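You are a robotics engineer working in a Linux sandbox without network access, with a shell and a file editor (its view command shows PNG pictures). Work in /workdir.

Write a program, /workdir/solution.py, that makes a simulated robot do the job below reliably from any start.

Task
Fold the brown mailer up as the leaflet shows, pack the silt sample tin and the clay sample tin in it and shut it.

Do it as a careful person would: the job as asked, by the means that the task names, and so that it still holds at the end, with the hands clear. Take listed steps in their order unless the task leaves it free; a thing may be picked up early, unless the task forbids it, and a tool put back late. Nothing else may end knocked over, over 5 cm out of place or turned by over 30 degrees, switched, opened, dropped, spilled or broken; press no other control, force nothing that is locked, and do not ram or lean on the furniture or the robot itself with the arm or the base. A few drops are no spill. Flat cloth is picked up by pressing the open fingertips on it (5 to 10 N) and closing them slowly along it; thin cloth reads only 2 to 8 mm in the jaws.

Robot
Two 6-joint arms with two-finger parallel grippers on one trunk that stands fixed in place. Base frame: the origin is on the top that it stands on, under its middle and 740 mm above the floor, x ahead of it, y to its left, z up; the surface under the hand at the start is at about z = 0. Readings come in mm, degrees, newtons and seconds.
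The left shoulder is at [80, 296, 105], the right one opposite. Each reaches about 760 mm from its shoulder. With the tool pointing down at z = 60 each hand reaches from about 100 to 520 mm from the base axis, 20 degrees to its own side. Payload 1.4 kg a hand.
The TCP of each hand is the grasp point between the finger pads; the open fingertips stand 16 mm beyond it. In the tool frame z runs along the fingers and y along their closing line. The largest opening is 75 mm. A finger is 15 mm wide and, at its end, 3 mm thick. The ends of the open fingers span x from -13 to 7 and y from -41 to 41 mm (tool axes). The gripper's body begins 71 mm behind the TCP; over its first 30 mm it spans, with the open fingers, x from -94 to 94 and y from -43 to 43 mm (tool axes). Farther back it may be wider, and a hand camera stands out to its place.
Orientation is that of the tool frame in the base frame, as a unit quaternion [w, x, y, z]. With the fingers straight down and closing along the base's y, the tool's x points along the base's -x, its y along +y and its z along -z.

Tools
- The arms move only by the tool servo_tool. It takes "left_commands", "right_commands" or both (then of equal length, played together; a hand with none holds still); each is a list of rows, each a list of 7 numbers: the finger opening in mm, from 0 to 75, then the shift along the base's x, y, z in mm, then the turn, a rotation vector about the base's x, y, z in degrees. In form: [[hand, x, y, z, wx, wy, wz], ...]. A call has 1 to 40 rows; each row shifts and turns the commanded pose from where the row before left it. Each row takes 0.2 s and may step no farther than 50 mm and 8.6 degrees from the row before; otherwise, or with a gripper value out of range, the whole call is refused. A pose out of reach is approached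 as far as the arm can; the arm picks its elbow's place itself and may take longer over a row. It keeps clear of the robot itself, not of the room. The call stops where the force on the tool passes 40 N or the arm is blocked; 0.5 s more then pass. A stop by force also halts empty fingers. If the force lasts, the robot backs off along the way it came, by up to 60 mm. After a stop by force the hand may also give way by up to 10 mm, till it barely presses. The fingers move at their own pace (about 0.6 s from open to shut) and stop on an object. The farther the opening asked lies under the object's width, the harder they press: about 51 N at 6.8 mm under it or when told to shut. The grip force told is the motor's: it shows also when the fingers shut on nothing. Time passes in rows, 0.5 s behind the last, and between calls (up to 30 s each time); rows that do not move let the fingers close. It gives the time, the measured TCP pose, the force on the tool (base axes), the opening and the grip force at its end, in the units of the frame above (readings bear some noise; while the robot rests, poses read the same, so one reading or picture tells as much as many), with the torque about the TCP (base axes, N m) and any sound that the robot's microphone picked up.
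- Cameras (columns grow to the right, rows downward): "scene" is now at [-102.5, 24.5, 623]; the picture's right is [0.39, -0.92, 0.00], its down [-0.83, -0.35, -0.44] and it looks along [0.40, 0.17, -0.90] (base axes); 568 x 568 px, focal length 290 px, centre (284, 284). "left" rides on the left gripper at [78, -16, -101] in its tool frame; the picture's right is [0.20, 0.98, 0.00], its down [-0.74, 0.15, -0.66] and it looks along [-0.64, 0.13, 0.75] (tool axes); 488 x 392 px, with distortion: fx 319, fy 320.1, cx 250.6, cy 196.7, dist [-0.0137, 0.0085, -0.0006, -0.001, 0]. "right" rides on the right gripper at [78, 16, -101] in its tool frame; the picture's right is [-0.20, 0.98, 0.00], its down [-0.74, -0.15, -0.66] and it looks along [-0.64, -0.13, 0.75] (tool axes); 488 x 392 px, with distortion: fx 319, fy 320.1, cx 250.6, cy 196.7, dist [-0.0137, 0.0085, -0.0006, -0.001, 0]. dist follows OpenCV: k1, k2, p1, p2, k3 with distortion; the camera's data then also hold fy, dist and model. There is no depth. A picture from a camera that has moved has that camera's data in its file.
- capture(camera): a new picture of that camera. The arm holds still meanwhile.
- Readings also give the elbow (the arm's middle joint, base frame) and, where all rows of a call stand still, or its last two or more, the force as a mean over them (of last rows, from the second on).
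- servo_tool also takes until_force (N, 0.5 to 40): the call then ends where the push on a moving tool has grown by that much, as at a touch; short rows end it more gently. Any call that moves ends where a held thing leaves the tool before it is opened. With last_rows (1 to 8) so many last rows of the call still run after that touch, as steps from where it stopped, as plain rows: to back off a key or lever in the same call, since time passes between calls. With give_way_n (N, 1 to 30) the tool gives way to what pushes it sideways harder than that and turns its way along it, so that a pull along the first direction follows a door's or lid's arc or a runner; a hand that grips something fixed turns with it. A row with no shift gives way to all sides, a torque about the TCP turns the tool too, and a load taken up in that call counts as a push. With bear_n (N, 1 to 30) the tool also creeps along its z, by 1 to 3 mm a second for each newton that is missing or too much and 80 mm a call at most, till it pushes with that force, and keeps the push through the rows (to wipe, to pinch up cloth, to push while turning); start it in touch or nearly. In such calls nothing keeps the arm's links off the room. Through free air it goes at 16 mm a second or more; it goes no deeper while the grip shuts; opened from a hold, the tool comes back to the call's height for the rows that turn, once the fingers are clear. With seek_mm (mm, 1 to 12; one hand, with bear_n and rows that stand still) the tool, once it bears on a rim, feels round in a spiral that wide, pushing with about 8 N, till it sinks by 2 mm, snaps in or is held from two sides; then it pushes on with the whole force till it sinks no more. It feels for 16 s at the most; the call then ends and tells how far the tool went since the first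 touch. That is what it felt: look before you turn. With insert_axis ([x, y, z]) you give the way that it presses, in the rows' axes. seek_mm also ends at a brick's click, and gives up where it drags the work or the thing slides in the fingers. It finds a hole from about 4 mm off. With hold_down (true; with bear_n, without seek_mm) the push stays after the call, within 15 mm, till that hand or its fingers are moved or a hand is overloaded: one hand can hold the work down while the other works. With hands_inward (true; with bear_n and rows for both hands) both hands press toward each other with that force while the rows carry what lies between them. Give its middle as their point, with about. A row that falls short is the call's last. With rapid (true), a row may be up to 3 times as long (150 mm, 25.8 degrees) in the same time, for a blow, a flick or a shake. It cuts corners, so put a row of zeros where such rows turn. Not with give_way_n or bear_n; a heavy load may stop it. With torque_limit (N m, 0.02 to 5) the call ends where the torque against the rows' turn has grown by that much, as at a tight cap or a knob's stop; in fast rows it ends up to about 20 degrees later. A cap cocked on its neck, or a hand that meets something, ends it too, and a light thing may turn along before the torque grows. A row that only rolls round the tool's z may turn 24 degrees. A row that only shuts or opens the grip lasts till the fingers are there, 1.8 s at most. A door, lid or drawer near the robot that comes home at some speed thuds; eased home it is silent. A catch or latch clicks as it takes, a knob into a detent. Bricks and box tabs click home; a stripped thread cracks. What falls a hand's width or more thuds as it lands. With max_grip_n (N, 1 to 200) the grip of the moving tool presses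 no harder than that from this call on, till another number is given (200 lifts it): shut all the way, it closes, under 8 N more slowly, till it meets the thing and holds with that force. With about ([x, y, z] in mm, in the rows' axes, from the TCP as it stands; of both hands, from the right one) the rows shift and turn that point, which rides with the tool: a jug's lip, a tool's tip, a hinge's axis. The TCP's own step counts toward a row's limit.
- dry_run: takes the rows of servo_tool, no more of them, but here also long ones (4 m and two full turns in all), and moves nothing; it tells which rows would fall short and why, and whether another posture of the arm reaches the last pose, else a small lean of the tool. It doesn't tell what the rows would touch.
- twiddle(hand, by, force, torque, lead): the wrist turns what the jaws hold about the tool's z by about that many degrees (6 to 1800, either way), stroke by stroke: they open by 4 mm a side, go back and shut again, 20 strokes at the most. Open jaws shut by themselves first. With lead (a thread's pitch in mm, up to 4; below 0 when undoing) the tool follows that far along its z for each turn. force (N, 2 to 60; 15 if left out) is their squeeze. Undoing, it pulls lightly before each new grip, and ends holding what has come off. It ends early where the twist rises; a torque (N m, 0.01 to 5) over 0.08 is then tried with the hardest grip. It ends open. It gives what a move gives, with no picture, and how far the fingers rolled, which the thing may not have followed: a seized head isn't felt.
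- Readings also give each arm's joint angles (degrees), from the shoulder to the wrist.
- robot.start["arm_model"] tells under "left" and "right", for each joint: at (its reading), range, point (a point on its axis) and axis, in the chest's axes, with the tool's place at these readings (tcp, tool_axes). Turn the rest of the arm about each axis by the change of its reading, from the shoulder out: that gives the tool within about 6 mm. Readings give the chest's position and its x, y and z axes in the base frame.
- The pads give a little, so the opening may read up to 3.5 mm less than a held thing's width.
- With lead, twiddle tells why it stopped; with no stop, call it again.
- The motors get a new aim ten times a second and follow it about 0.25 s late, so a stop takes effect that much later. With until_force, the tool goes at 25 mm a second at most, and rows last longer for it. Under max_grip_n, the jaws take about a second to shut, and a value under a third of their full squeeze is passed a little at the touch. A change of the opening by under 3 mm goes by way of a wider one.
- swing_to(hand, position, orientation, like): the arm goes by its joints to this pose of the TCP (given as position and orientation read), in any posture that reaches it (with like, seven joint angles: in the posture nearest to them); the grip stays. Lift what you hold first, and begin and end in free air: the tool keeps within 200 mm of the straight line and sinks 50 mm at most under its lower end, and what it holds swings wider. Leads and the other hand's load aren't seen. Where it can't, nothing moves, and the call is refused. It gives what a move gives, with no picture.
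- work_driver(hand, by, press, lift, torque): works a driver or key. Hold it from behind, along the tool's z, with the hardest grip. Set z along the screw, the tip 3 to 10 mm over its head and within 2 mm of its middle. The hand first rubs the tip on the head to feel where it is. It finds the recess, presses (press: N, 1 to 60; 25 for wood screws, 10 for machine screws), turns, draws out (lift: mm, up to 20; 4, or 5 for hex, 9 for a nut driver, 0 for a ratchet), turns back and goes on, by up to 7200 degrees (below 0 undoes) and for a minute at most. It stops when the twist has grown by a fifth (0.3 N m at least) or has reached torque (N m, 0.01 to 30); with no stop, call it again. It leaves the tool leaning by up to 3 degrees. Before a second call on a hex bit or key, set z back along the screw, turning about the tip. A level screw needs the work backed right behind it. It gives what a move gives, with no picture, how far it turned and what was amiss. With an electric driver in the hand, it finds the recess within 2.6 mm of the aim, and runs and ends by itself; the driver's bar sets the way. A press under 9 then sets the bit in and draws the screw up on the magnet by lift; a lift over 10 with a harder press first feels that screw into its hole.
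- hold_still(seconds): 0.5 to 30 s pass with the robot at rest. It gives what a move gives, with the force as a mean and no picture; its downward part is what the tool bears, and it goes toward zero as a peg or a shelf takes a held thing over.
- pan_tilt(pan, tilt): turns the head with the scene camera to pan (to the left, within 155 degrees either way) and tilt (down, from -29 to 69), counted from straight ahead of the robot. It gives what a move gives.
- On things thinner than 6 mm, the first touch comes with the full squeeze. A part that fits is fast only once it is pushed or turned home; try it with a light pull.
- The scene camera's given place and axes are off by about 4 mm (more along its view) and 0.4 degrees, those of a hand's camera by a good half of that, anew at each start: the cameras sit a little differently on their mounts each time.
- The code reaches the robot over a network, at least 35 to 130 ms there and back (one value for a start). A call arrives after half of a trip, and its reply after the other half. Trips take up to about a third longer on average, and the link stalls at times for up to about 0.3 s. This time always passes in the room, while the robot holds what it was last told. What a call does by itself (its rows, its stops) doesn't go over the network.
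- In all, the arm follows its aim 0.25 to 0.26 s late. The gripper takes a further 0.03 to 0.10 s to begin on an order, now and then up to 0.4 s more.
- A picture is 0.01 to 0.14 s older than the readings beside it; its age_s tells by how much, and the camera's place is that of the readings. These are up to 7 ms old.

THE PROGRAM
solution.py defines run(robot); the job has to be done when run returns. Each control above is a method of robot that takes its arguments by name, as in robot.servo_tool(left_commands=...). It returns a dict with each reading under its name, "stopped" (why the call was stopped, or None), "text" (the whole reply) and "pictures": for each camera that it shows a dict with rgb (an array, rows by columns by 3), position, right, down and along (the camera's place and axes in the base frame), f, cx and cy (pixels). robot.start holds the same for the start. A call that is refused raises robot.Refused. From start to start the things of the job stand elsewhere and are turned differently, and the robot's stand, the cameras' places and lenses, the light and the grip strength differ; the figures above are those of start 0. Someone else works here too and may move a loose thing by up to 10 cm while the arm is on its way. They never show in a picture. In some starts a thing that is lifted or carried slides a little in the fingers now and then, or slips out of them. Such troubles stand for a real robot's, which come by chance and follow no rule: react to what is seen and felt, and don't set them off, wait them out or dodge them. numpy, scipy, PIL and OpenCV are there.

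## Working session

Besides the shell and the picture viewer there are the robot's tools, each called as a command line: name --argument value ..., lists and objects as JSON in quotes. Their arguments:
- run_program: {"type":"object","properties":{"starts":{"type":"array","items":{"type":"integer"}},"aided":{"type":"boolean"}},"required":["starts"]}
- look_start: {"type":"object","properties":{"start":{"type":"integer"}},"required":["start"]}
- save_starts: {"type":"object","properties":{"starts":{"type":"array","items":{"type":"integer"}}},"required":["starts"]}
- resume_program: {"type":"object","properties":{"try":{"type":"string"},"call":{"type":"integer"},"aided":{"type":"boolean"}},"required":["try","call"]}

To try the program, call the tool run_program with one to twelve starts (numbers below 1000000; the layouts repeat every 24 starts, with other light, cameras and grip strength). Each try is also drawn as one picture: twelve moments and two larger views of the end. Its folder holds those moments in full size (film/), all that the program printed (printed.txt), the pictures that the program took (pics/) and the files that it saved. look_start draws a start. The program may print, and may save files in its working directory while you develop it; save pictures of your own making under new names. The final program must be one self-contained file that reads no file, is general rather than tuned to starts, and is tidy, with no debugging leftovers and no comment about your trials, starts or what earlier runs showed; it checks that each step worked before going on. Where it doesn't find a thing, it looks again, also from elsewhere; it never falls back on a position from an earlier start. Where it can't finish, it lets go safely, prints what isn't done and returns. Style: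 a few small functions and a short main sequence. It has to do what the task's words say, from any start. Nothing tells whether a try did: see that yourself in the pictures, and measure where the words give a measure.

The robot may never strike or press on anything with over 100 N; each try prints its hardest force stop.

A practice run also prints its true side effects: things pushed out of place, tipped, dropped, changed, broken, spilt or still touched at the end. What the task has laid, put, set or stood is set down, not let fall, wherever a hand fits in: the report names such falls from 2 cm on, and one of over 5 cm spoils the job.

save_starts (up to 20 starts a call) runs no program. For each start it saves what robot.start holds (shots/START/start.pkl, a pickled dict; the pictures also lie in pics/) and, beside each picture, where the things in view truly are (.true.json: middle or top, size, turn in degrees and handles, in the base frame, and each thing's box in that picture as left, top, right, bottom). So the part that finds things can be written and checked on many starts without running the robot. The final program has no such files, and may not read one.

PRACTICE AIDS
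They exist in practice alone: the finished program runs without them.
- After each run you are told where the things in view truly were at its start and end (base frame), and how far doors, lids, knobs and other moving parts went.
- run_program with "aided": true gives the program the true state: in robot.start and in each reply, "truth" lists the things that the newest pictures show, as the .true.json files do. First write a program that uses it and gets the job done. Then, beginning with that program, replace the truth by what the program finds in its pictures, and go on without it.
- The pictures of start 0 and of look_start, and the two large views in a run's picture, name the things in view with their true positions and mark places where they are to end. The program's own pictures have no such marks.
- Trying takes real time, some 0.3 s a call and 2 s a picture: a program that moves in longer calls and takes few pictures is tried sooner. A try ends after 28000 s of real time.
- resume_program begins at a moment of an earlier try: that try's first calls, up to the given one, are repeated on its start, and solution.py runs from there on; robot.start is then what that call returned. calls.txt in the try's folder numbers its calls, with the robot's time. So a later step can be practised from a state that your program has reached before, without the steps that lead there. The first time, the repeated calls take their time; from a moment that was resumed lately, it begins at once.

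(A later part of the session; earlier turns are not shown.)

View /tmp/a.png

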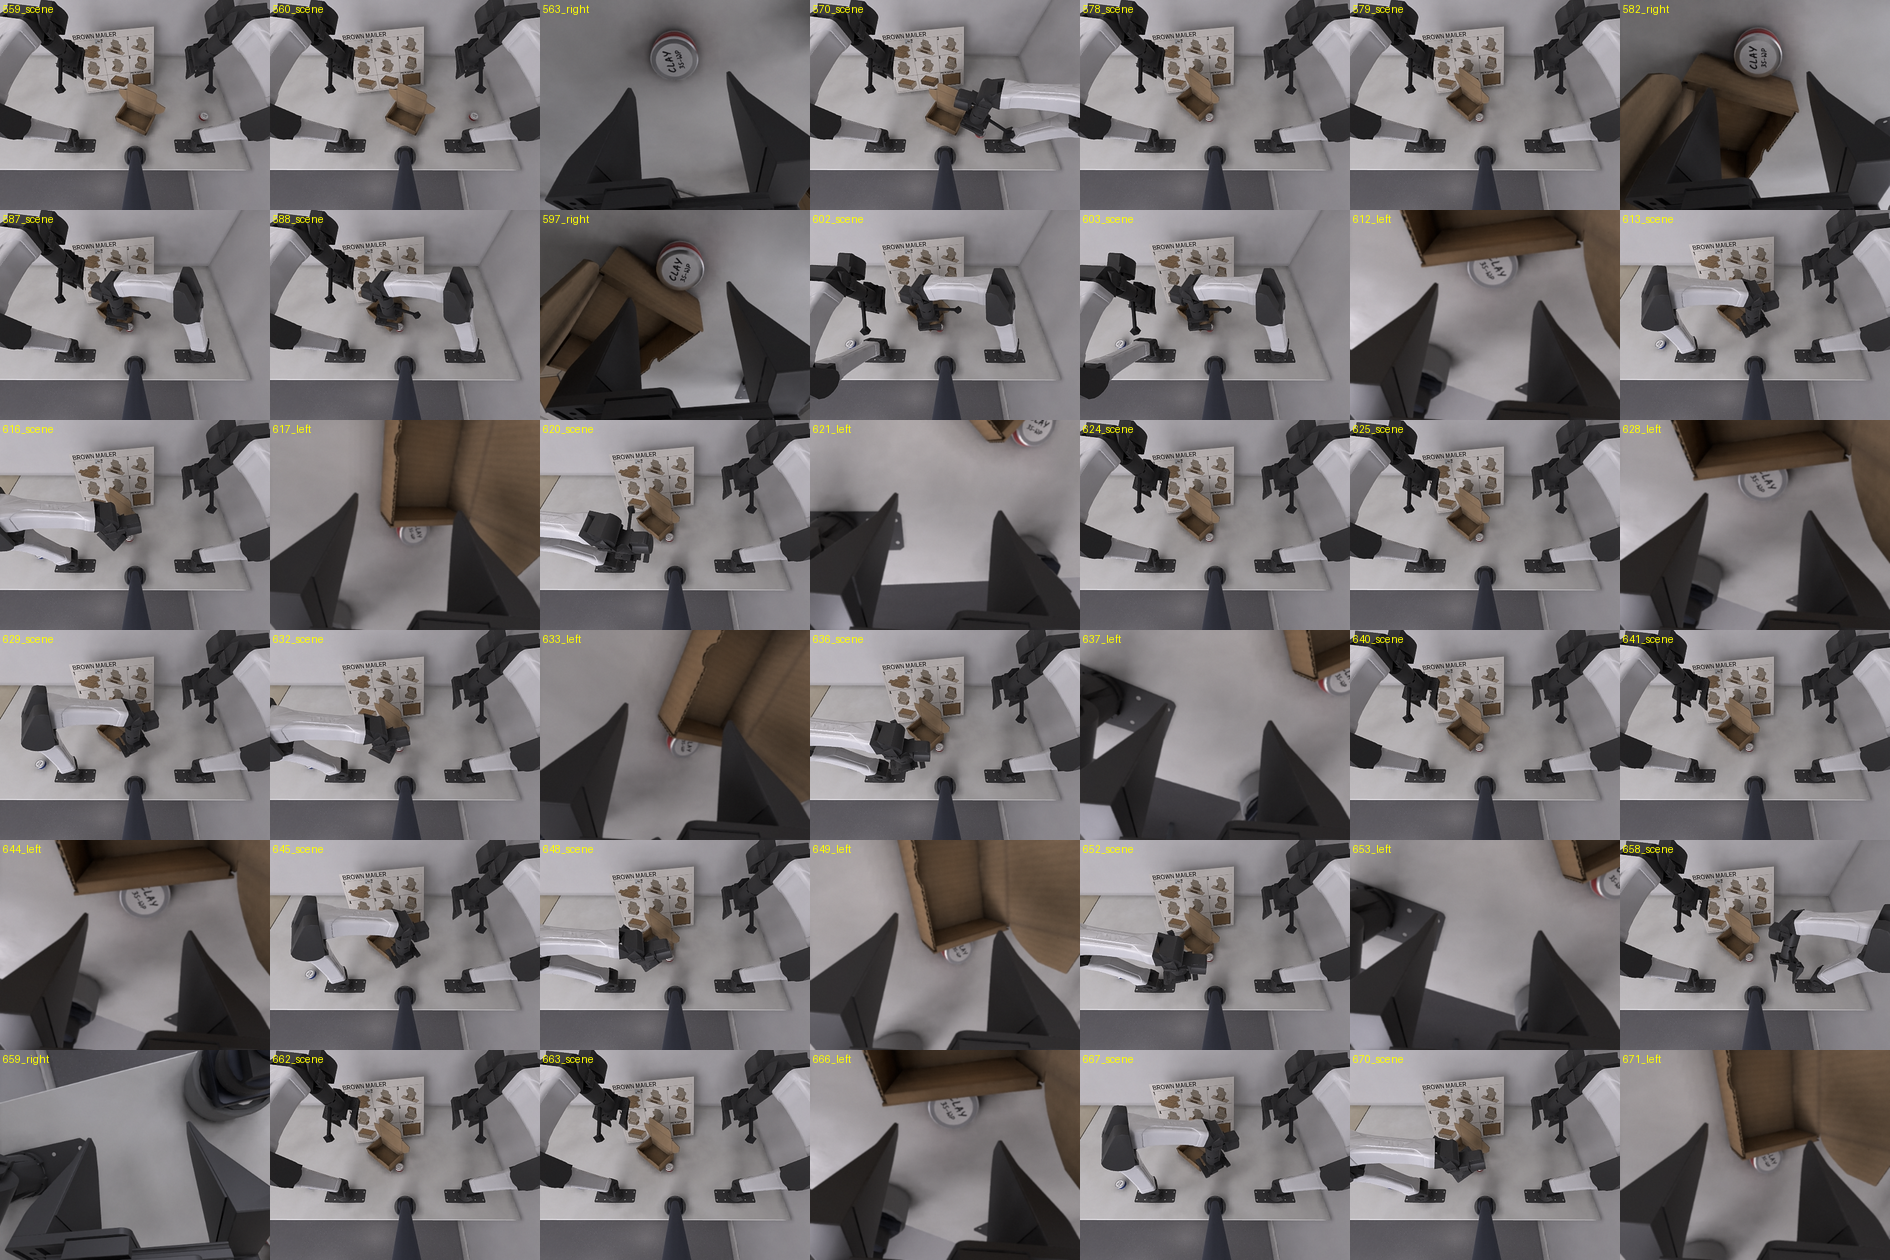

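View /tmp/b.png

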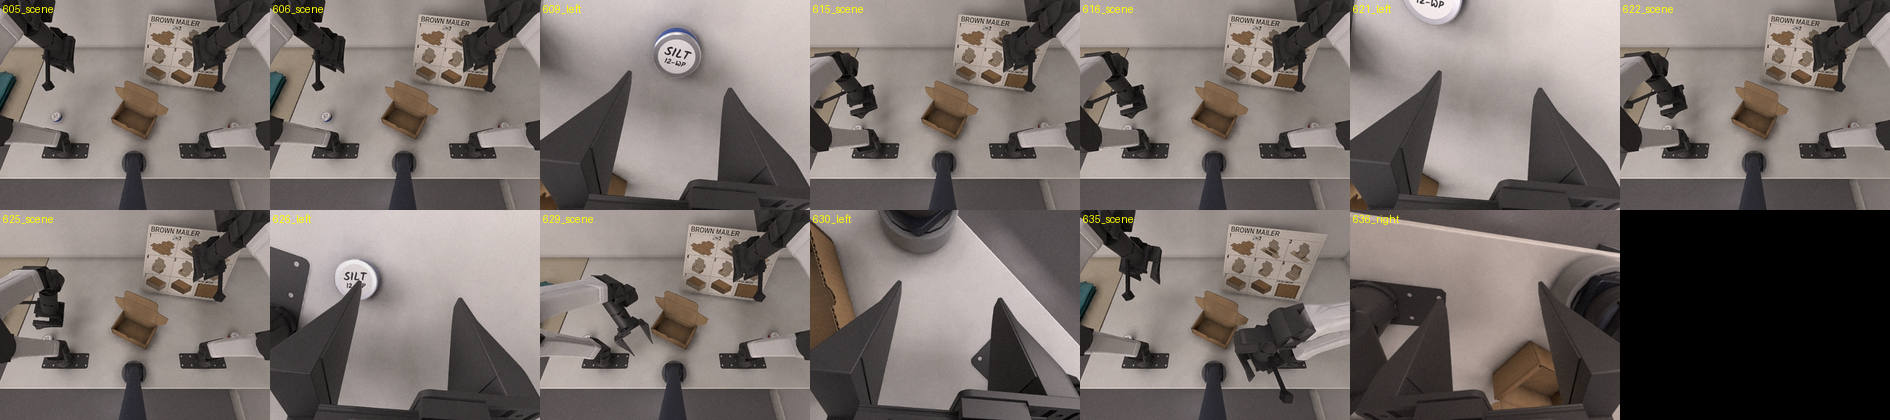

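```bash
cd /workdir; wc -l src/?_*.py; cat src/h_steps.py
```

```text
   207 src/a_geometry.py
   105 src/b_things.py
   271 src/c_vision.py
   221 src/d_rig.py
   224 src/e_room.py
   476 src/f_blank.py
   243 src/g_strokes.py
   393 src/h_steps.py
  2140 total
# ---------------------------------------------------------------- the steps

def expect(job, angles):
    job.mailer = job.mailer.but(angles)


def check(job, panel, least, angles):
    """Looks which of the angles the panel is at, and makes sure that it is folded far enough."""
    job.look(**{panel: angles})
    if job.mailer[panel] < least:
        raise Trouble(f'the {panel} panel does not stay folded')


def play_stroke(job, hand, ways):
    job.approach(hand, ways[0])
    job.stroke(hand, ways[1:])


def turn_pinched(job, hand, ways):
    """Plays a stroke that pinches a panel at its third waypoint. Backs out and gives False if no panel is felt there."""
    play_stroke(job, hand, ways[:3])
    felt = job.rig.holds_card(hand)
    job.stroke(hand, ways[3:] if felt else [replace(ways[1], stay=.6), replace(ways[0], step=12)])
    return felt


def pin_down(job, tip, axes, push):
    """The left hand presses the blank on the table."""
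    pin = Way(tip, axes, 0, push).of('left')
    job.approach('left', pin.moved(Z * 45, push=(0, 0, 0)))
    job.rig.pin('left', *job.placed('left', [pin]))


def prise(job, ways):
    """Gives the shift with which the fingertips met the table."""
    job.approach('right', ways[0].moved(Z * 45))
    shift = job.rig.land('right', *job.placed('right', ways[:1]))
    job.stroke('right', ways[1:], shift)
    return shift


def prise_wing(job):
    """Raises the lid's right wing a little, to lift the lid by."""
    pin_down(job, vec(-48, 150, 3), aim(180, 19, -60), (6, 0, -22))
    ways = prise_ways(vec(77, 168, 0), 0, 43, -90, 10, .35, 50)
    shift = prise(job, ways)
    job.stroke('right', [replace(ways[-1], push=(0, 0, 0), step=8).moved(X * 10), ways[0].moved(Z * 55, step=15)])
    job.lift('left')
    expect(job, {'right wing': 20})
    return shift * Z


def lift_lid(job):
    """Brings the back wall halfway up, with the lid."""
    if job.mailer['right wing']:
        job.look(**{'back': range(0, 80, 4), 'right wing': range(0, 61, 6)})
    if job.mailer['back'] < 8:
        expect(job, {'back': 0})
        lay_blank(job, leeway=1.7)
    shift = 0 if job.mailer['back'] or job.mailer['right wing'] > 12 else prise_wing(job)
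    pin_down(job, vec(-48, 12, 3), aim(230, 23, -35), (2, 2.5, -19))
    ways = lid_scoop_ways(job.mailer['back']) if job.mailer['back'] else lid_lift_ways()
    job.approach('right', ways[0])
    job.stroke('right', ways[1:], shift)
    job.lift('left')
    job.park('right')
    expect(job, {'back': 45, 'right wing': 22})
    check(job, 'back', 33, range(0, 80, 4))


def slide_forward(job, goal=(225, -25, -89)):
    """Makes room in front of the blank. Of each hand one finger pushes the back wall's foot and the other keeps
    the base from tipping."""
    push = Way(vec(74, 29, 7), aim(20, 27, 0), 56)
    clear = push.moved(Y * -11, step=12)
    for _ in range(3):
        if job.mailer['x'] > goal[0] - 12:
            return
        for hand in SIDE:
            job.approach(hand, clear.moved(Z * 40))
        for hand in SIDE:
            job.stroke(hand, [clear, push])
        poses = np.linspace(job.mailer.pose, goal, int(norm(job.mailer.misses(goal)) / 7) + 2)
        job.rig.play({hand: [(job.rig.command(hand, push.of(hand).placed(job.mailer.at(pose).frame)), push.gap)
                             for pose in poses] for hand in SIDE})
        job.mailer = job.mailer.at(goal).but({'back': 43})
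        for hand in SIDE:
            job.stroke(hand, [clear, clear.moved((0, -4, 40), step=15)])
        job.park('right')
        job.look()
    raise Trouble('the blank does not slide forward')


def raise_front(job):
    slide_forward(job)
    pin_down(job, vec(-41, 28, 3), aim(135, 25, 60), (0, -5, -24))
    ways = prise_ways(vec(-25, -54, 0), -90, 54.5, 90, 17, .15, 40)
    while job.mailer['front'] < 20:
        shift = prise(job, ways)
        job.stroke('right', [replace(ways[-1], push=(0, 0, 0), step=8).moved((0, -16, 8)), ways[0].moved((0, -4, 35))])
        expect(job, {'front': job.mailer['front'] + 11})
    job.look()
    expect(job, {'front': 19})
    job.stroke('right', front_ways(), shift * Z)
    job.lift('left', 75)
    job.park(*SIDE)
    expect(job, {'front': 91, 'left front ear': -33, 'right front ear': -33})
    job.look(front=range(0, 111, 10))
    if job.mailer['front'] < 70:
        expect(job, {'front': 19, 'left front ear': 0, 'right front ear': 0})
        raise Trouble('the front wall does not come up')


def take_hold(job, hand, u, lean):
    """Grips the front wall."""
    grip = front_grip(u, lean)
    for _ in range(3):
        off = 6 if job.mailer['back'] > 70 else 0
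        above = grip.moved((22 * np.tan(np.radians(lean)), -off, 55), gap=56)
        job.approach(hand, above)
        job.stroke(hand, [grip.moved(-off * Y, gap=56, step=12), grip.moved(-Y, stay=1)])
        if job.rig.holds_card(hand):
            return grip
        job.let_go(hand, 56)
        job.park(hand)
    raise Trouble('the front wall is not felt in the fingers')


def carry(job, hand, grip, goal, push):
    """Slides the gripped mailer to the goal (x, y, yaw) and holds it down there."""
    job.mailer = job.mailer.at(goal)
    job.stroke(hand, [grip.moved(Z * 2, step=12), replace(grip, push=-push * Z)])
    job.look()


def pose_for(hand, x, y, yaw):
    return (x, y, yaw) if hand == 'right' else (x, -y, -180 - yaw)


def release(job, holder):
    job.park(OTHER[holder])
    job.let_go(holder)
    job.park(holder)


def raise_back(job):
    carry(job, 'right', take_hold(job, 'right', 25, 0), (162, 10, -90), 5)
    release(job, 'right')
    job.look(back=range(30, 101, 5))
    pin_down(job, vec(-155, 10, 3), aim(180, 20, 90), (0, 2, -24))
    play_stroke(job, 'right', back_ways(min(job.mailer['back'], 80)))
    job.lift('left', 75)
    job.park(*SIDE)
    expect(job, {'back': 90, 'left back ear': -18, 'right back ear': -18})
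    check(job, 'back', 80, range(30, 111, 5))


def straighten(job, hand):
    """Makes sure that the back wall is upright."""
    for least in (87, 85, 83, 83):
        job.look(back=range(56, 101, 4))
        if job.mailer['back'] > least:
            return
        play_stroke(job, hand, upright_ways(job.mailer['back']))
        expect(job, {'back': 88})
    raise Trouble('the back wall does not stay upright')


def ear_angle(tip):
    """About how far fingertips at this place in the mailer's frame have turned an ear."""
    arm = np.abs(tip) * [1, -1, 0] - vec(85, -52.5, 0)
    return bearing(arm) + np.degrees(np.arcsin(7 / max(7, norm(arm))))


def push_ear(job, hand, pushing, leaving):
    """Plays an ear's stroke, and again if the fingertips are held back on the way."""
    for allowed in (15, 15, 45):
        play_stroke(job, hand, pushing)
        behind = wrap(ear_angle(pushing[-1].tip) - ear_angle(job.mailer.frame.into(job.rig.here(hand).tip)))
        job.stroke(hand, leaving)
        if behind < allowed:
            return
    raise Trouble(f'a {hand} ear jams')


def fold_ears(job, hand):
    holder, back, front = OTHER[hand], f'{hand} back ear', f'{hand} front ear'
    grip = take_hold(job, holder, 40, 30)
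    if job.mailer[back] < 40:
        carry(job, holder, grip, pose_for(hand, 182, 28, -92), 12)
        push_ear(job, hand, *BACK_EAR_OVER)
        expect(job, {back: 50})
        job.park(hand)
    # The front wall is held leaning outwards, which lifts its ear over the edge of the base.
    carry(job, holder, replace(grip, axes=rot(X, 4) @ grip.axes), pose_for(hand, 224, 36, -92), 12)
    for ear, ways, angles in ((back, BACK_EAR_HOME, {back: 92, 'back': 74}), (front, FRONT_EAR_HOME, {front: 90})):
        if job.mailer[ear] < 80:
            push_ear(job, hand, *ways)
            expect(job, angles)
    straighten(job, hand)
    if job.mailer[f'{hand} wing'] > 10:
        if not turn_pinched(job, hand, wing_back_ways()):
            raise Trouble('the raised wing is not felt in the fingers')
        expect(job, {f'{hand} wing': -3})
    release(job, holder)
    for ear in (back, front):
        check(job, ear, 80, range(-45, 51, 12))


def is_locked(job, hand):
    """Whether both tabs of this side have been heard to click home."""
    return job.rig.clicks >= job.clicks_before.setdefault(hand, job.rig.clicks) + 2


def side_angles(hand, *angles):
    return {f'{hand} {panel}': angle for panel, angle in zip(('wall', 'rim', 'lining'), angles)}


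def side_up_ways(job, hand):
    return SIDE_UP_AGAIN if job.mailer[f'{hand} lining'] else SIDE_UP


def ready_side(job, hand):
    """Turns this side to the hand, and makes sure that its wall stands up far enough to get a finger under."""
    wall, pose = f'{hand} wall', pose_for(hand, 205, 0, -62)
    if job.mailer[wall] < 20 or not job.mailer.is_near(pose, (25, 25, 8)):
        grip = take_hold(job, hand, 25, 0)
        carry(job, hand, grip, pose, 5)
        if job.mailer[wall] < 20:
            job.stroke(hand, tumble_ways(grip))
            expect(job, {wall: 32})
        job.let_go(hand)
    job.approach(hand, side_up_ways(job, hand)[0])
    picture, states = job.picture('scene'), [(angle, 0, 0) for angle in range(0, 41, 4)] + [(52, 55, 63), (85, 81, 90)]
    job.mailer = max((job.mailer.but(side_angles(hand, *state)) for state in states), key=lambda m: agreement(picture, m)[0])
    if job.mailer[wall] < 20:
        raise Trouble(f'the {hand} side wall does not stay up')


def roll_side_in(job, hand):
    holder = OTHER[hand]
    ready_side(job, hand)
    job.stroke(holder, [replace(take_hold(job, holder, 43, 30), push=-15 * Z)])
    play_stroke(job, hand, side_up_ways(job, hand))
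    expect(job, side_angles(hand, 52, 55, 63))
    job.stroke(hand, LINING_DOWN)
    for gap in (9, 8.2, 7.4, 6.6, 5.5):
        if not is_locked(job, hand):
            *ready, draw = tab_ways(gap)
            job.stroke(hand, ready)
            job.stroke(hand, [draw], until_force=28)
    job.rig.follow(hand, [job.rig.here(hand).moved(Z * 3, gap=0, stay=1)])
    job.stroke(hand, SIDE_LEAVE)
    if not is_locked(job, hand):
        raise Trouble(f'the {hand} side wall is not heard to lock')
    release(job, holder)


def lock_side(job, hand):
    try:
        if not is_locked(job, hand):
            roll_side_in(job, hand)
    finally:
        if is_locked(job, hand):
            expect(job, side_angles(hand, 90, 81, 99))


def put_in(job, hand, u):
    """Sets the held tin down in the mailer at u."""
    entry = Way(vec(190, -10, 78), aim(0, 0, 0))
    down = Way(vec(-SIDE[hand] * u, -3, GRIP_HEIGHT + CARD), entry.axes)
    job.approach(hand, entry)
    if job.rig.holds_tin(hand):
        job.stroke(hand, [down.moved(Z * 69, step=20)])
        set_down(job, hand, *job.placed(hand, [down]), 56)
        job.stroke(hand, [replace(entry, gap=56, step=25)])
    job.park(hand)


def loose_tins(job):
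    return [foot for foot in job.tins if (np.abs(job.mailer.frame.into(foot)) > (70, 40, FAR)).any()]


def pack_tins(job):
    for _ in range(16):
        job.tins = loose_tins(job)
        job.look()
        search_tins(job, job.mailer.frame.p)
        loose = loose_tins(job)
        if not loose:
            job.tins = []
            return
        taking = job.best_of([option for hand in SIDE for option in grip_options(hand, loose[0])])
        first = job.mailer.frame.into(min(job.tins, key=lambda foot: norm(foot - job.mailer.frame.p)))[0]
        if not taking and not move_aside(job, loose[0]):
            raise Trouble('a sample tin is out of reach')
        if taking and pick_up(job, *taking):
            put_in(job, taking[0], 28 * SIDE[taking[0]] if len(loose) == 2 else first - 56 * np.sign(first))
    raise Trouble('a sample tin does not stay in the fingers')


def read_lid(job):
    """Looks from the side at which angles the lid and its flap stand."""
    job.approach('right', LID_VIEW)
    picture = job.picture('right')
    tried = [job.mailer.but({'back': 90, 'lid': lid, 'flap': flap}) for lid in range(-10, 91, 5) for flap in range(15, 91, 15)]
    mailer = max(tried, key=lambda m: agreement(picture, m)[0])
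    mailer = fit_outline(picture, mailer, {'x': 3, 'y': 3, 'z': 3, 'yaw': 2, 'lid': 4, 'flap': 8}, (12, 8, 5, 3))[0]
    expect(job, {name: mailer[name] for name in ('back', 'lid', 'flap')})
    return mailer['lid'], mailer['flap']


def fold_lid(job, hand):
    holder = OTHER[hand]
    carry(job, holder, take_hold(job, holder, 40, 30), pose_for(hand, 200 if job.leaflet_home else 215, 45, -86), 12)
    if job.mailer['flap'] < 45:
        if not turn_pinched(job, hand, flap_ways()) and read_lid(job)[1] < 45:
            raise Trouble('the flap is not felt in the fingers')
        expect(job, {'flap': 66})
    if job.mailer[f'{hand} wing'] < 45:
        play_stroke(job, hand, wing_ways())
        expect(job, {f'{hand} wing': 96})
    release(job, holder)
    check(job, f'{hand} wing', 45, (0, 15, 30))


def shut_lid(job):
    lid, flap = read_lid(job)
    if lid < 83:
        play_stroke(job, 'right', (tuck_ways(lid, flap) if lid < 68 else LID_HOME[-1:]) + LID_HOME)
        expect(job, {'lid': 90, 'flap': 90})
        if read_lid(job)[0] < 83:
            raise Trouble('the lid does not stay shut')
    job.park('right')


def put_leaflet_back(job):
    if job.leaflet_home:
        if leaflet_distance(job.leaflet_home, job.mailer.place(EDGE_POINT, EDGE_PANEL)).min() < 6:
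            play_stroke(job, 'right', SHOVE)
            job.mailer = job.mailer.at(job.mailer.pose - X * 70)
        slide_leaflet(job, job.leaflet_home, 20)


STEPS = (('finding the blank', survey), ('learning the arms', learn_errors), ('moving the tins aside', clear_table),
         ('moving the leaflet aside', make_room), ('laying the blank ready', lay_blank),
         ('learning the arms there', learn_errors),
         ('lifting the lid', lift_lid), ('raising the front wall', raise_front), ('raising the back wall', raise_back),
         ('folding the right ears', fold_ears, 'right'), ('folding the left ears', fold_ears, 'left'),
         ('locking the right side', lock_side, 'right'), ('locking the left side', lock_side, 'left'),
         ('packing the tins', pack_tins),
         ('folding the flap and right wing', fold_lid, 'right'), ('folding the left wing', fold_lid, 'left'),
         ('shutting the lid', shut_lid), ('putting the leaflet back', put_leaflet_back))


def withdraw(job):
    """Sets down or lets go whatever the hands are at, parks them and looks where the mailer has got to."""
    for hand in SIDE:
        with suppress(Trouble, job.rig.robot.Refused):
            here = job.rig.here(hand)
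            if job.rig.holds_tin(hand):
                job.rig.follow(hand, [here.moved(Z * (GRIP_HEIGHT - here.tip[2]))], until_force=20)
                job.let_go(hand, 60)
            elif here.tip[2] < 170:
                job.let_go(hand, max(40, here.gap))
    for hand in (*SIDE, *SIDE):
        with suppress(Trouble, job.rig.robot.Refused):
            job.park(hand)
    if job.mailer:
        with suppress(Trouble):
            job.look()


def persist(job, step, *arguments, tries=5):
    """Does a step, beginning it afresh when it goes wrong."""
    for left in reversed(range(tries)):
        try:
            return step(job, *arguments)
        except (Trouble, job.rig.robot.Refused, ValueError, IndexError) as trouble:
            withdraw(job)
            if not left:
                raise Trouble(trouble) from None


def run(robot):
    job = Job(robot)
    for number, (_, *step) in enumerate(STEPS):
        try:
            persist(job, *step)
        except Trouble as trouble:
            print(f'Stopped because {trouble}. Not done:', ', '.join(name for name, *_ in STEPS[number:]))
            return
    print('The mailer is folded, packed and shut.')
```

```bash
cd /workdir; cat src/f_blank.py
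```

```text
# ---------------------------------------------------------------- getting to know the place

CELL = 10
GROUND = np.stack(np.meshgrid(np.arange(-400, 801, CELL), np.arange(-800, 801, CELL), [0.], indexing='ij'), -1)[:, :, 0]


def on_ground(layer, points, coarse=1):
    cells = np.rint((points[..., :2] - GROUND[0, 0, :2]) / (CELL * coarse)).astype(int)
    return layer[np.clip(cells[..., 0], 0, layer.shape[0] - 1), np.clip(cells[..., 1], 0, layer.shape[1] - 1)]


def inside_edges(picture, mailer):
    """How far each cell of the ground is inside the long, straight, sharp edges that the picture shows round the arms."""
    light, clear = np.log(cv2.medianBlur(picture.rgb.sum(2), 3) + .01), picture.clear * (1 - covered(picture, mailer))
    lines, inside = np.dstack([*np.mgrid[60:520:5, -500:501:20], np.zeros((92, 51))]), FAR
    for turn in range(360):
        pixels = picture.project(lines @ rot(Z, turn).T)
        level, seen = picture.sample(light, pixels), picture.sample(clear, pixels) > .5
        votes = (np.sign(np.abs(level[:-3] - level[3:]) - .08) * (seen[:-3] & seen[3:])).sum(1)
        distance = lines[votes.argmax(), 0, 0] + 10
        if votes.max() > 20 and all(arm_base(hand) @ heading(turn) < distance - 30 for hand in SIDE):
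            inside = np.minimum(inside, distance - GROUND @ heading(turn))
    return inside


def table_map(picture, mailer):
    """How far each cell of the ground is inside the table: the smooth, bright surface round the blank."""
    pixels = picture.project(GROUND)
    light = np.log(picture.sample(cv2.medianBlur(picture.rgb.sum(2), 5), pixels) + .01)
    apart = mailer.distance(GROUND)
    seen = (picture.sample(picture.clear, pixels) > .5) & (apart > 12)
    near = seen & (apart < 50)
    smooth = cv2.morphologyEx(light, cv2.MORPH_GRADIENT, np.ones((2, 2))) < .07
    alike = seen & smooth & (np.abs(light - np.median(light[near]) + .05) < .4)
    patches = cv2.connectedComponents(alike.astype(np.uint8), connectivity=4)[1]
    table = np.isin(patches, patches[near & alike]) | (apart < 5)
    nearest = distance_transform_edt(~(seen | table), return_distances=False, return_indices=True)
    table = cv2.morphologyEx(table[tuple(nearest)].astype(np.uint8), cv2.MORPH_CLOSE, np.ones((13, 13)))
    return np.minimum(CELL * distance_transform_edt(cv2.medianBlur(table, 11)), inside_edges(picture, mailer))


def widen_span(job, places):
    """Where things lie far out on the table, there is room beyond them."""
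    for hand in SIDE:
        job.span[hand] = np.max([job.span[hand], *(outwards(hand, place) * (2, 3) - (300, 765) for place in places)], 0)


def note_tins(job, picture):
    """Takes the tins that the picture shows in place of the nearest known ones, and gives them."""
    seen = find_tins(picture)
    apart = [(min([FAR] + [norm(foot - other) for other in seen]), foot) for foot in job.tins]
    job.tins = (seen + [foot for distance, foot in sorted(apart, key=lambda a: -a[0]) if distance > 45])[:2]
    widen_span(job, seen)
    return seen


def find_blank(job, views):
    """Finds the blank in these views of the head's camera, and from its outline how that camera truly sits."""
    found = []
    for picture, _ in views:
        mailer = spot_blank(picture)
        seen = [Sighting('scene', *view, None, edges, 0) for view in views if (edges := blank_edges(view[0], mailer))]
        found += [(seen, mailer)] if seen else []
    if not found:
        raise Trouble('the blank is not seen')
    seen, mailer = max(found, key=lambda f: sum(len(s.edges.pixels) for s in f[0]))
    job.rig.errors, (job.mailer,) = calibrate(seen, [mailer], [])
    for picture, read in views:
        picture.camera = true_camera('scene', read, None, job.rig.errors)


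def survey(job):
    """Finds the leaflet, the blank and the table with the head's camera. The head turns little, as a shelf may be behind it."""
    rig = job.rig
    first = rig.picture('scene', None, rig.robot.start['pictures']['scene'])[0]
    job.leaflet = find_leaflet([first], spot_blank(first))
    first.hide(STAND, job.leaflet)
    note_tins(job, first)
    job.park(*SIDE)
    views = []
    for pan in (-30, 30, 0):
        rig.call('pan_tilt', pan=pan, tilt=64)
        views.append(rig.picture('scene'))
    find_blank(job, views)
    pictures = [picture for picture, _ in views]
    job.leaflet = find_leaflet(pictures, job.mailer) or job.leaflet
    for picture in pictures:
        picture.hide(STAND, job.leaflet)
        note_tins(job, picture)
    job.table = table_map(pictures[-1], job.mailer)
    widen_span(job, job.mailer.frame.out(EDGE_POINT))


def viewpoints(job, hand, targets, distances):
    """Postures, with ample room round the hand, in which its camera looks at the targets; and the camera's frames."""
    count, mount = len(targets), job.rig.mounts[hand]
    R = (rot(Z, job.random.uniform(0, 360, count)) @ rot(Y, job.random.uniform(130, 180, count))
         @ rot(Z, job.random.uniform(0, 360, count)))
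    eyes = targets - R[..., 2] * job.random.uniform(*distances, (count, 1))
    axes = R @ mount.R.T
    q = job.rig.posture_for(hand, eyes + axes @ (TIP - mount.p), axes)
    good = np.flatnonzero((spare(q) > 8) & (np.abs(q[:, 4] - 90) < 60))
    gaps = job.gaps(hand, q[good], 75)[1]
    good = good[((gaps - ROOM_IN_TRANSIT).min(1) > [16, 15, 35, 35, 25, 25, 10]).all(1)]
    return q[good], [Frame(eyes[k], R[k]) for k in good]


def spread_views(job, hand, count):
    """Postures that show much of the blank's outline and are as unlike each other and earlier ones as can be."""
    for samples, distances in ((2500, (200, 330)), (10000, (250, 400)), (30000, (300, 480))):
        targets = job.mailer.frame.out(job.random.uniform((-70, -30, 0), (70, 140, 0), (samples, 3)))
        q, cameras = viewpoints(job, hand, targets, distances)
        if len(q) > 40:
            break
    lens, outline = job.rig.lenses[hand], job.mailer.place(EDGE_POINT, EDGE_PANEL)[::9]
    size = np.array(lens.clear.shape[::-1])
    shown = np.array([(np.abs(lens.project(outline, camera) / size - .5) < .48).all(1).mean() for camera in cameras])
    q = q[shown > min(.55, np.percentile(shown, 60))]
    used = [posture(hand, s.tool_read.p, s.tool_read.R) for s in job.sightings if s.camera == hand] or [PARK]
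    chosen = []
    for _ in range(count):
        chosen.append(q[norm((q[:, None] - np.array(used + chosen)) * [1.5, 1.5, 1.5, 1, 1, .6]).min(1).argmax()])
    tour = [job.rig.q(hand)]
    while chosen:
        tour.append(chosen.pop(int(np.abs(np.array(chosen) - tour[-1]).max(1).argmin())))
    return tour[1:]


def sighting(job, camera):
    picture, read = job.rig.picture(camera, job.leaflet)
    edges = blank_edges(picture, job.mailer)
    return [Sighting(camera, picture, read, camera in SIDE and job.rig.read(camera), edges, len(job.lies))] if edges else []


def touch_blank(job, hand):
    spots = job.mailer.frame.out(np.array([(0, v, CARD) for v in range(-70, 221, 40)] + [(u, 0, CARD) for u in (-170, 170)]))
    found = job.best_of([(hand, abs(norm(spot - arm_base(hand)) - 230) / 10,
                          [Way(spot + Z * z, aim(0, 0, roll)) for z in (45, 0)]) for spot in spots for roll in range(0, 360, 30)],
                        alone=True)
    if found:
        with suppress(NoWay):
            job.reach(hand, found[1][0])
            job.rig.land(hand, found[1][1])
            job.lift(hand)
        job.park(hand)


def refit(job):
    job.rig.errors, job.lies = calibrate(job.sightings, job.lies, job.rig.touches)
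    job.mailer = job.lies[-1]
    job.look()


def learn_errors(job, views=7):
    """Works out how far the arms and cameras are from their readings by looking at the flat blank from many postures
    and by touching it."""
    for hand in SIDE:
        for _ in range(3):
            job.look()
            lie, seen = job.mailer, sighting(job, 'scene')
            for q in spread_views(job, hand, views):
                with suppress(NoWay):
                    job.travel(hand, q, 75)
                    seen += sighting(job, hand)
            job.park(hand)
            job.look()
            if len(seen) > views - 2 and norm(job.mailer.frame.p - lie.frame.p) < 3:
                break
        else:
            raise Trouble(f'the {hand} camera does not make out the blank')
        job.sightings += seen
        job.lies.append(lie)
    refit(job)
    for hand in SIDE:
        touch_blank(job, hand)
    refit(job)


# ---------------------------------------------------------------- the tins

GRIP_HEIGHT = 6


def search_tins(job, *likely):
    """Looks with the head's camera and then, till both tins are known, with the hands' at the likely spots and all round."""
    note_tins(job, job.picture('scene'))
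    around = [vec(x, y * s, 0) for x, y in ((60, 130), (130, 470), (300, 200), (340, 440), (480, 480)) for s in (1, -1)]
    for spot in (*likely, *around):
        if len(job.tins) == 2:
            break
        hand = 'left' if spot[1] > 0 else 'right'
        job.park(OTHER[hand])
        q, _ = viewpoints(job, hand, np.tile(spot, (1500, 1)), (230, 300))
        for goal in q[np.argsort(np.abs(q - job.rig.q(hand)).max(1))[:3]]:
            with suppress(NoWay):
                job.travel(hand, goal, 75)
                for camera in ('scene', hand):
                    note_tins(job, job.picture(camera))
                break
    job.park(*SIDE)
    if len(job.tins) < 2:
        raise Trouble('a sample tin is not seen')


def grip_options(hand, foot, leans=()):
    """Ways to grip a tin that stands here, from straight above or with these leans."""
    turned = [(0, aim(0, 0, roll)) for roll in range(0, 360, 10)]
    turned += [(lean, aim(azimuth, lean, roll)) for lean in leans for azimuth in range(0, 360, 10) for roll in (0, 180)]
    grips = [(lean, Way(foot + Z * GRIP_HEIGHT, axes, 75)) for lean, axes in turned]
    return [(hand, 2 * lean, [grip.moved(grip.axes[:, 2] * -60), grip]) for lean, grip in grips]


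def pick_up(job, hand, ways):
    """Grips the tin at the last waypoint and lifts it off the table. False if it is elsewhere or does not stay in the fingers."""
    rig, foot = job.rig, ways[-1].tip * [1, 1, 0]
    job.reach(hand, ways[0])
    job.tins = [other for other in job.tins if norm(other - foot) > 1]
    shift = min((seen - foot for seen in note_tins(job, job.picture(hand))), key=norm, default=X * FAR)
    if norm(shift) > 12:
        if len(job.tins) < 2:
            search_tins(job, foot)
        return False
    above, grip = (way.moved(shift, step=15) for way in ways)
    near, lifted = above.moved(grip.axes[:, 2] * 25), grip.moved(Z * 25, gap=0, step=12)
    if not job.can_follow(hand, [near, grip, replace(lifted, gap=2 * TIN_RADIUS)]):
        return False
    rig.follow(hand, [near])
    if rig.follow(hand, [grip], until_force=22):
        rig.follow(hand, [replace(grip, gap=0, stay=.8), lifted])
        if rig.holds_tin(hand):
            job.tins = [other for other in job.tins if norm(other - foot) > 20]
            return True
    rig.follow(hand, [above])
    return False


def set_down(job, hand, down, gap):
    """Lowers the held tin to the waypoint, or till it stands, and opens the fingers."""
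    rig = job.rig
    rig.follow(hand, [down.moved(Z * 18, gap=0, step=20)])
    if not rig.follow(hand, [replace(down, gap=0, step=4)], until_force=20):
        down = rig.here(hand)
    rig.follow(hand, [replace(down, gap=0, stay=.2), replace(down, gap=gap, stay=.8),
                      down.moved(down.axes[:, 2] * -70, gap=gap, step=20)])


def rest_options(job, hand, grip):
    """Ways to set down a tin, held so, out of the way and within easy reach."""
    options, others = [], [foot for foot in job.tins if norm(foot - grip.tip) > 20]
    for foot in (vec(x, y * SIDE[hand], 0) for x in (140, 180, 215, 290) for y in (375, 400, 440, 480)):
        if job.mailer.distance(foot) > 70 and norm(foot - grip.tip) > 40 and all(norm(foot - other) > 105 for other in others):
            sure = on_ground(job.table, foot) > 50
            cost = norm(foot - vec(215, 400 * SIDE[hand], 0)) / 20 if sure else norm(foot - arm_base(hand))
            for turn in range(0, 360, 15):
                down = Way(foot + Z * GRIP_HEIGHT, rot(Z, turn) @ grip.axes, 75)
                options.append((hand, cost + abs(wrap(turn)) / 60, [down.moved(Z * 25), down]))
    return options


def move_aside(job, foot):
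    """Makes one try at standing the tin beside an arm. False if neither hand has the room to try."""
    for hand in sorted(SIDE, key=lambda h: norm(foot - arm_base(h))):
        taking = job.best_of(grip_options(hand, foot, (10, 20, 35)))
        leaving = taking and job.best_of(rest_options(job, hand, taking[1][-1]))
        if leaving:
            break
    else:
        return False
    if pick_up(job, *taking):
        above, down = leaving[1]
        job.reach(hand, replace(above, gap=0))
        if job.rig.holds_tin(hand):
            set_down(job, hand, down, 75)
            job.tins.append(down.tip * [1, 1, 0])
        job.park(hand)
    return True


def clear_table(job):
    """Finds both tins and moves those that stand where the mailer is to be folded."""
    for _ in range(12):
        search_tins(job)
        if not any(move_aside(job, foot) for foot in sorted(job.tins, key=lambda foot: abs(foot[1])) if abs(foot[1]) < 350):
            return
    raise Trouble('a sample tin does not stay in the fingers')


# ---------------------------------------------------------------- the leaflet

WORK_MIDDLE = vec(250, 0, 0)


def leaflet_grips(frames):
    """Ways to grip a side edge of the leaflet where it stands in each of these frames."""
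    options = []
    for hand, end, height, tilt, roll in product(SIDE, (-1, 1), (190, 225, 260), (0, 15), (0, 180)):
        axes = SHEET.R @ rot(Z, end * tilt) @ rot(Y, -90 * end) @ rot(Z, 90 + roll)
        grip = Way(SHEET.out(vec(188 * end, height, -1)), axes, 56, step=12)
        options.append((hand, 0, [way.placed(frame) for frame in frames for way in (grip.moved(axes[:, 2] * -60), grip)]))
    return options


def slide_leaflet(job, goal, slack):
    """Takes the leaflet by a side edge and slides it to within the slack of the goal."""
    rig = job.rig
    for _ in range(4):
        job.park(*SIDE)
        leaflet = find_leaflet([rig.picture('scene')[0]], job.mailer) or job.leaflet
        job.leaflet = None
        found = job.best_of(leaflet_grips((leaflet, goal)))
        job.leaflet = leaflet
        if norm(leaflet.p - goal.p) < slack:
            return
        if not found:
            break
        hand, (before, grip, after, there) = found
        job.reach(hand, before)
        rig.follow(hand, [grip, replace(grip, gap=0, stay=1)])
        if rig.holds_card(hand):
            rig.follow(hand, [replace(there, gap=0, step=8, stay=.4)])
            job.leaflet, grip, before = goal, there, after
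        rig.follow(hand, [replace(grip, stay=.8), before])
    raise Trouble('the leaflet does not slide')


def make_room(job):
    """Slides the leaflet along its length if it stands where the mailer is to be folded."""
    if job.leaflet and leaflet_distance(job.leaflet, WORK_MIDDLE) < 120:
        home = job.leaflet_home = job.leaflet_home or job.leaflet
        slid = (Frame(home.out(X * length), home.R) for length in sorted(range(-500, 501, 10), key=abs))
        slide_leaflet(job, next(frame for frame in slid if leaflet_distance(frame, WORK_MIDDLE) > 195), 45)


# ---------------------------------------------------------------- sliding the flat blank

FRICTION_MIDDLE, FRICTION_RADIUS = vec(0, 51.5, 0), 132
PUSH_LEAN, PUSH_RUN_UP, PUSH_LAG = 18, 13, 5


def push_table():
    """Every push on an edge, in the blank's frame: the fingertip's path, and the blank's shift and turn along it."""
    right = [(202, -24, 180), (202, 0, 180), (202, 24, 180), (178, 49.3, -90), (178, -49.3, 90), (160, 50, -90),
             (160, -50, 90), (133, 77, 180), (133, -77, 180), (114, 143, 146), (120, 169, 180), (102, 194, -114),
             (30, 262, -90), (30, -108.5, 90), (68, -108.5, 90)]
    paths, shifts, turns = [], [], []
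    for u, v, inward in right + [(-u, v, 180 - inward) for u, v, inward in right] + [(0, 262, -90)]:
        for slant in (-10, 0, 10):
            point, force = vec(u, v, 0), heading(inward + slant)
            spin = np.cross(point - FRICTION_MIDDLE, force)[2] / FRICTION_RADIUS ** 2
            speed = norm(force + spin * np.cross(Z, point - FRICTION_MIDDLE))
            for length in (14, 22, 32, 45, 65, 90, 115, 145):
                travel = np.linspace(0, length, 7) / speed
                turn = np.degrees(spin * travel)
                shift = rot(Z, turn / 2) @ (force - spin * np.cross(Z, FRICTION_MIDDLE))
                shift *= (travel * np.sinc(turn / 360))[:, None]
                path = shift + rot(Z, turn) @ (point + PUSH_LAG * heading(inward))
                paths.append(np.r_[[point - PUSH_RUN_UP * heading(inward)], path])
                shifts.append(shift)
                turns.append(turn)
    return np.array(paths), np.array(shifts), np.array(turns)


PUSH_PATH, PUSH_SHIFT, PUSH_TURN = push_table()
PUSH_COST = 1 + norm(PUSH_PATH[:, -1] - PUSH_PATH[:, 1]) / 60


def push_axes(azimuth, roll):
    """The fingers trail, so that the arm's give lifts them rather than digs them in."""
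    return aim(azimuth, PUSH_LEAN, roll) @ rot(Y, -14)


def reach_map(job):
    """For cells of the ground and twelve directions, one bit for each hand and roll that can push there."""
    cells = GROUND[::3, ::3]
    bits = np.zeros((*cells.shape[:2], 12), int)
    for first, hand in zip((0, 12), SIDE):
        near = (np.abs(norm(cells - arm_base(hand)) - 360) < 235) & (cells[..., 0] > -130) & (cells[..., 0] < 520)
        for direction, roll in np.ndindex(12, 12):
            free = job.ease(hand, cells[near], push_axes(30 * direction, 30 * roll), alone=True) > 8
            bits[near, direction] |= free << (first + roll)
    return bits


def plan_push(job, bits, goal, slack, inside):
    """The first of the fewest and shortest pushes found that bring the blank to the goal (x, y, yaw); None if none are.

    A beam search, in which the blank's middle stays so far inside the table."""
    outline = EDGE_POINT[::12]
    room = np.min([norm(GROUND - foot) - TIN_RADIUS for foot in job.tins]
                  + [leaflet_distance(job.leaflet, GROUND) if job.leaflet else GROUND[..., 2] + FAR], 0)
    least = min(15, on_ground(room, job.mailer.frame.out(outline)).min() - 3)
    poses, costs, firsts, visited, best = job.mailer.pose[None], np.zeros(1), None, set(), (FAR, None)
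    for _ in range(14):
        R, places = rot(Z, poses[:, 2]), poses * [1, 1, 0]
        paths = PUSH_PATH[:, [0, 4, 7]] @ np.swapaxes(R, 1, 2)[:, None] + places[:, None, None]
        shared = np.bitwise_and.reduce(on_ground(bits, paths, 3), axis=2)
        direction = np.rint(bearing(paths[:, :, 2] - paths[:, :, 0]) / 30).astype(int)[..., None] + [-1, 0, 1]
        able = np.take_along_axis(shared, direction % 12, 2).any(2) & (on_ground(job.table, paths) > 20).all(2)
        able &= (on_ground(room, paths) > 15).all(2)
        if firsts is None:
            able[:, job.barred] = False
        parent, push = np.nonzero(able)
        after = places[parent] + apply(R[parent], PUSH_SHIFT[push, -1]) + (poses[parent, 2] + PUSH_TURN[push, -1])[:, None] * Z
        middle = after * [1, 1, 0] + rot(Z, after[:, 2]) @ FRICTION_MIDDLE
        miss = np.abs(pose_misses(after, goal) / slack).max(1)
        away = norm(middle - np.r_[goal[:2], 0] - rot(Z, goal[2]) @ FRICTION_MIDDLE) / 35
        costs, firsts = costs[parent] + PUSH_COST[push], push if firsts is None else firsts[parent]
        totals = costs + np.where(miss < .7, 2 * miss, 2 + away + np.abs(wrap(after[:, 2] - goal[2])) / 10)
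        order = np.flatnonzero((totals < best[0]) & (on_ground(job.table, middle) >= inside))
        order = order[np.argsort(totals[order])[:6000]]
        stages = rot(Z, poses[parent[order], 2:] + PUSH_TURN[push[order]][:, 2::2])
        swept = (outline @ np.swapaxes(stages, 2, 3) + places[parent[order], None, None]
                 + (PUSH_SHIFT[push[order]][:, 2::2] @ np.swapaxes(R[parent[order]], 1, 2))[:, :, None])
        kept = []
        for k in order[on_ground(room, swept).min((1, 2)) >= least]:
            key = tuple(np.rint(after[k] / [20, 20, 8]))
            if miss[k] < .7:
                best = min(best, (totals[k], firsts[k]))
            elif key not in visited and len(kept) < 250:
                visited.add(key)
                kept.append(k)
        if not kept:
            break
        poses, costs, firsts = after[kept], costs[kept], firsts[kept]
    return best[1]


def push_blank(job, push):
    """Makes one of the table's pushes. False if no hand can, or there is no table to start from."""
    path, frame = PUSH_PATH[push], job.mailer.frame
    along = heading(bearing(path[-1] - path[1]))
    options = [(hand, abs(turn) / 5, [Way(tip, push_axes(bearing(along) + turn, roll)).placed(frame)
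                                      for tip in (path[0] + Z * 45, path[0], path[4], path[-1], path[-1] + Z * 45)])
               for hand in SIDE for turn in range(-45, 46, 15) for roll in range(0, 360, 15)]
    found = job.best_of(options, alone=True)
    if not found:
        return False
    hand, (above, start, *_) = found
    job.park(OTHER[hand])
    try:
        job.reach(hand, above)
        job.look()
        if norm(job.mailer.frame.out(path[0]) - start.tip) > 5:
            return True
        shift = job.rig.land(hand, start)
    except NoWay:
        return False
    job.rig.follow(hand, [replace(start, tip=frame.out(tip) + shift - Z * min(5, 1 + 2 * k), step=5,
                                  push=frame.R @ along * 3 - Z * 2) for k, tip in enumerate(path[1:])])
    job.lift(hand)
    x, y, _ = frame.out(PUSH_SHIFT[push, -1])
    job.mailer = job.mailer.at((x, y, wrap(job.mailer['yaw'] + PUSH_TURN[push, -1])))
    job.look()
    return True


def lay_blank(job, leeway=1):
    """Slides the blank, push by push on its edges, to where both hands can work on it."""
    room = leaflet_distance(job.leaflet, np.array([(330, 70, 0), (330, -150, 0)])).min() if job.leaflet else FAR
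    depth = np.clip(room - 50, 16, 30)
    goal, slack, bits = (87 + depth / 2, 4, -94.5), vec(depth / 2, 15, 5), None
    for count in range(40):
        if job.mailer.is_near(goal, max(leeway, .6 + count / 25) * slack):
            return job.park(*SIDE)
        bits = reach_map(job) if bits is None else bits
        plans = (plan_push(job, bits, goal, slack, inside) for inside in (120, 85, 50))
        push = next((push for push in plans if push is not None), None)
        if push is None:
            raise Trouble('no way is found to slide the blank into place')
        job.barred += [other for other, path in enumerate(PUSH_PATH)
                       if norm(path[0] - PUSH_PATH[push, 0]) < 1 and norm(path[-1] - PUSH_PATH[push, -1]) < 25]
        if push_blank(job, push):
            job.barred = []
    raise Trouble('the blank does not slide into place')
```

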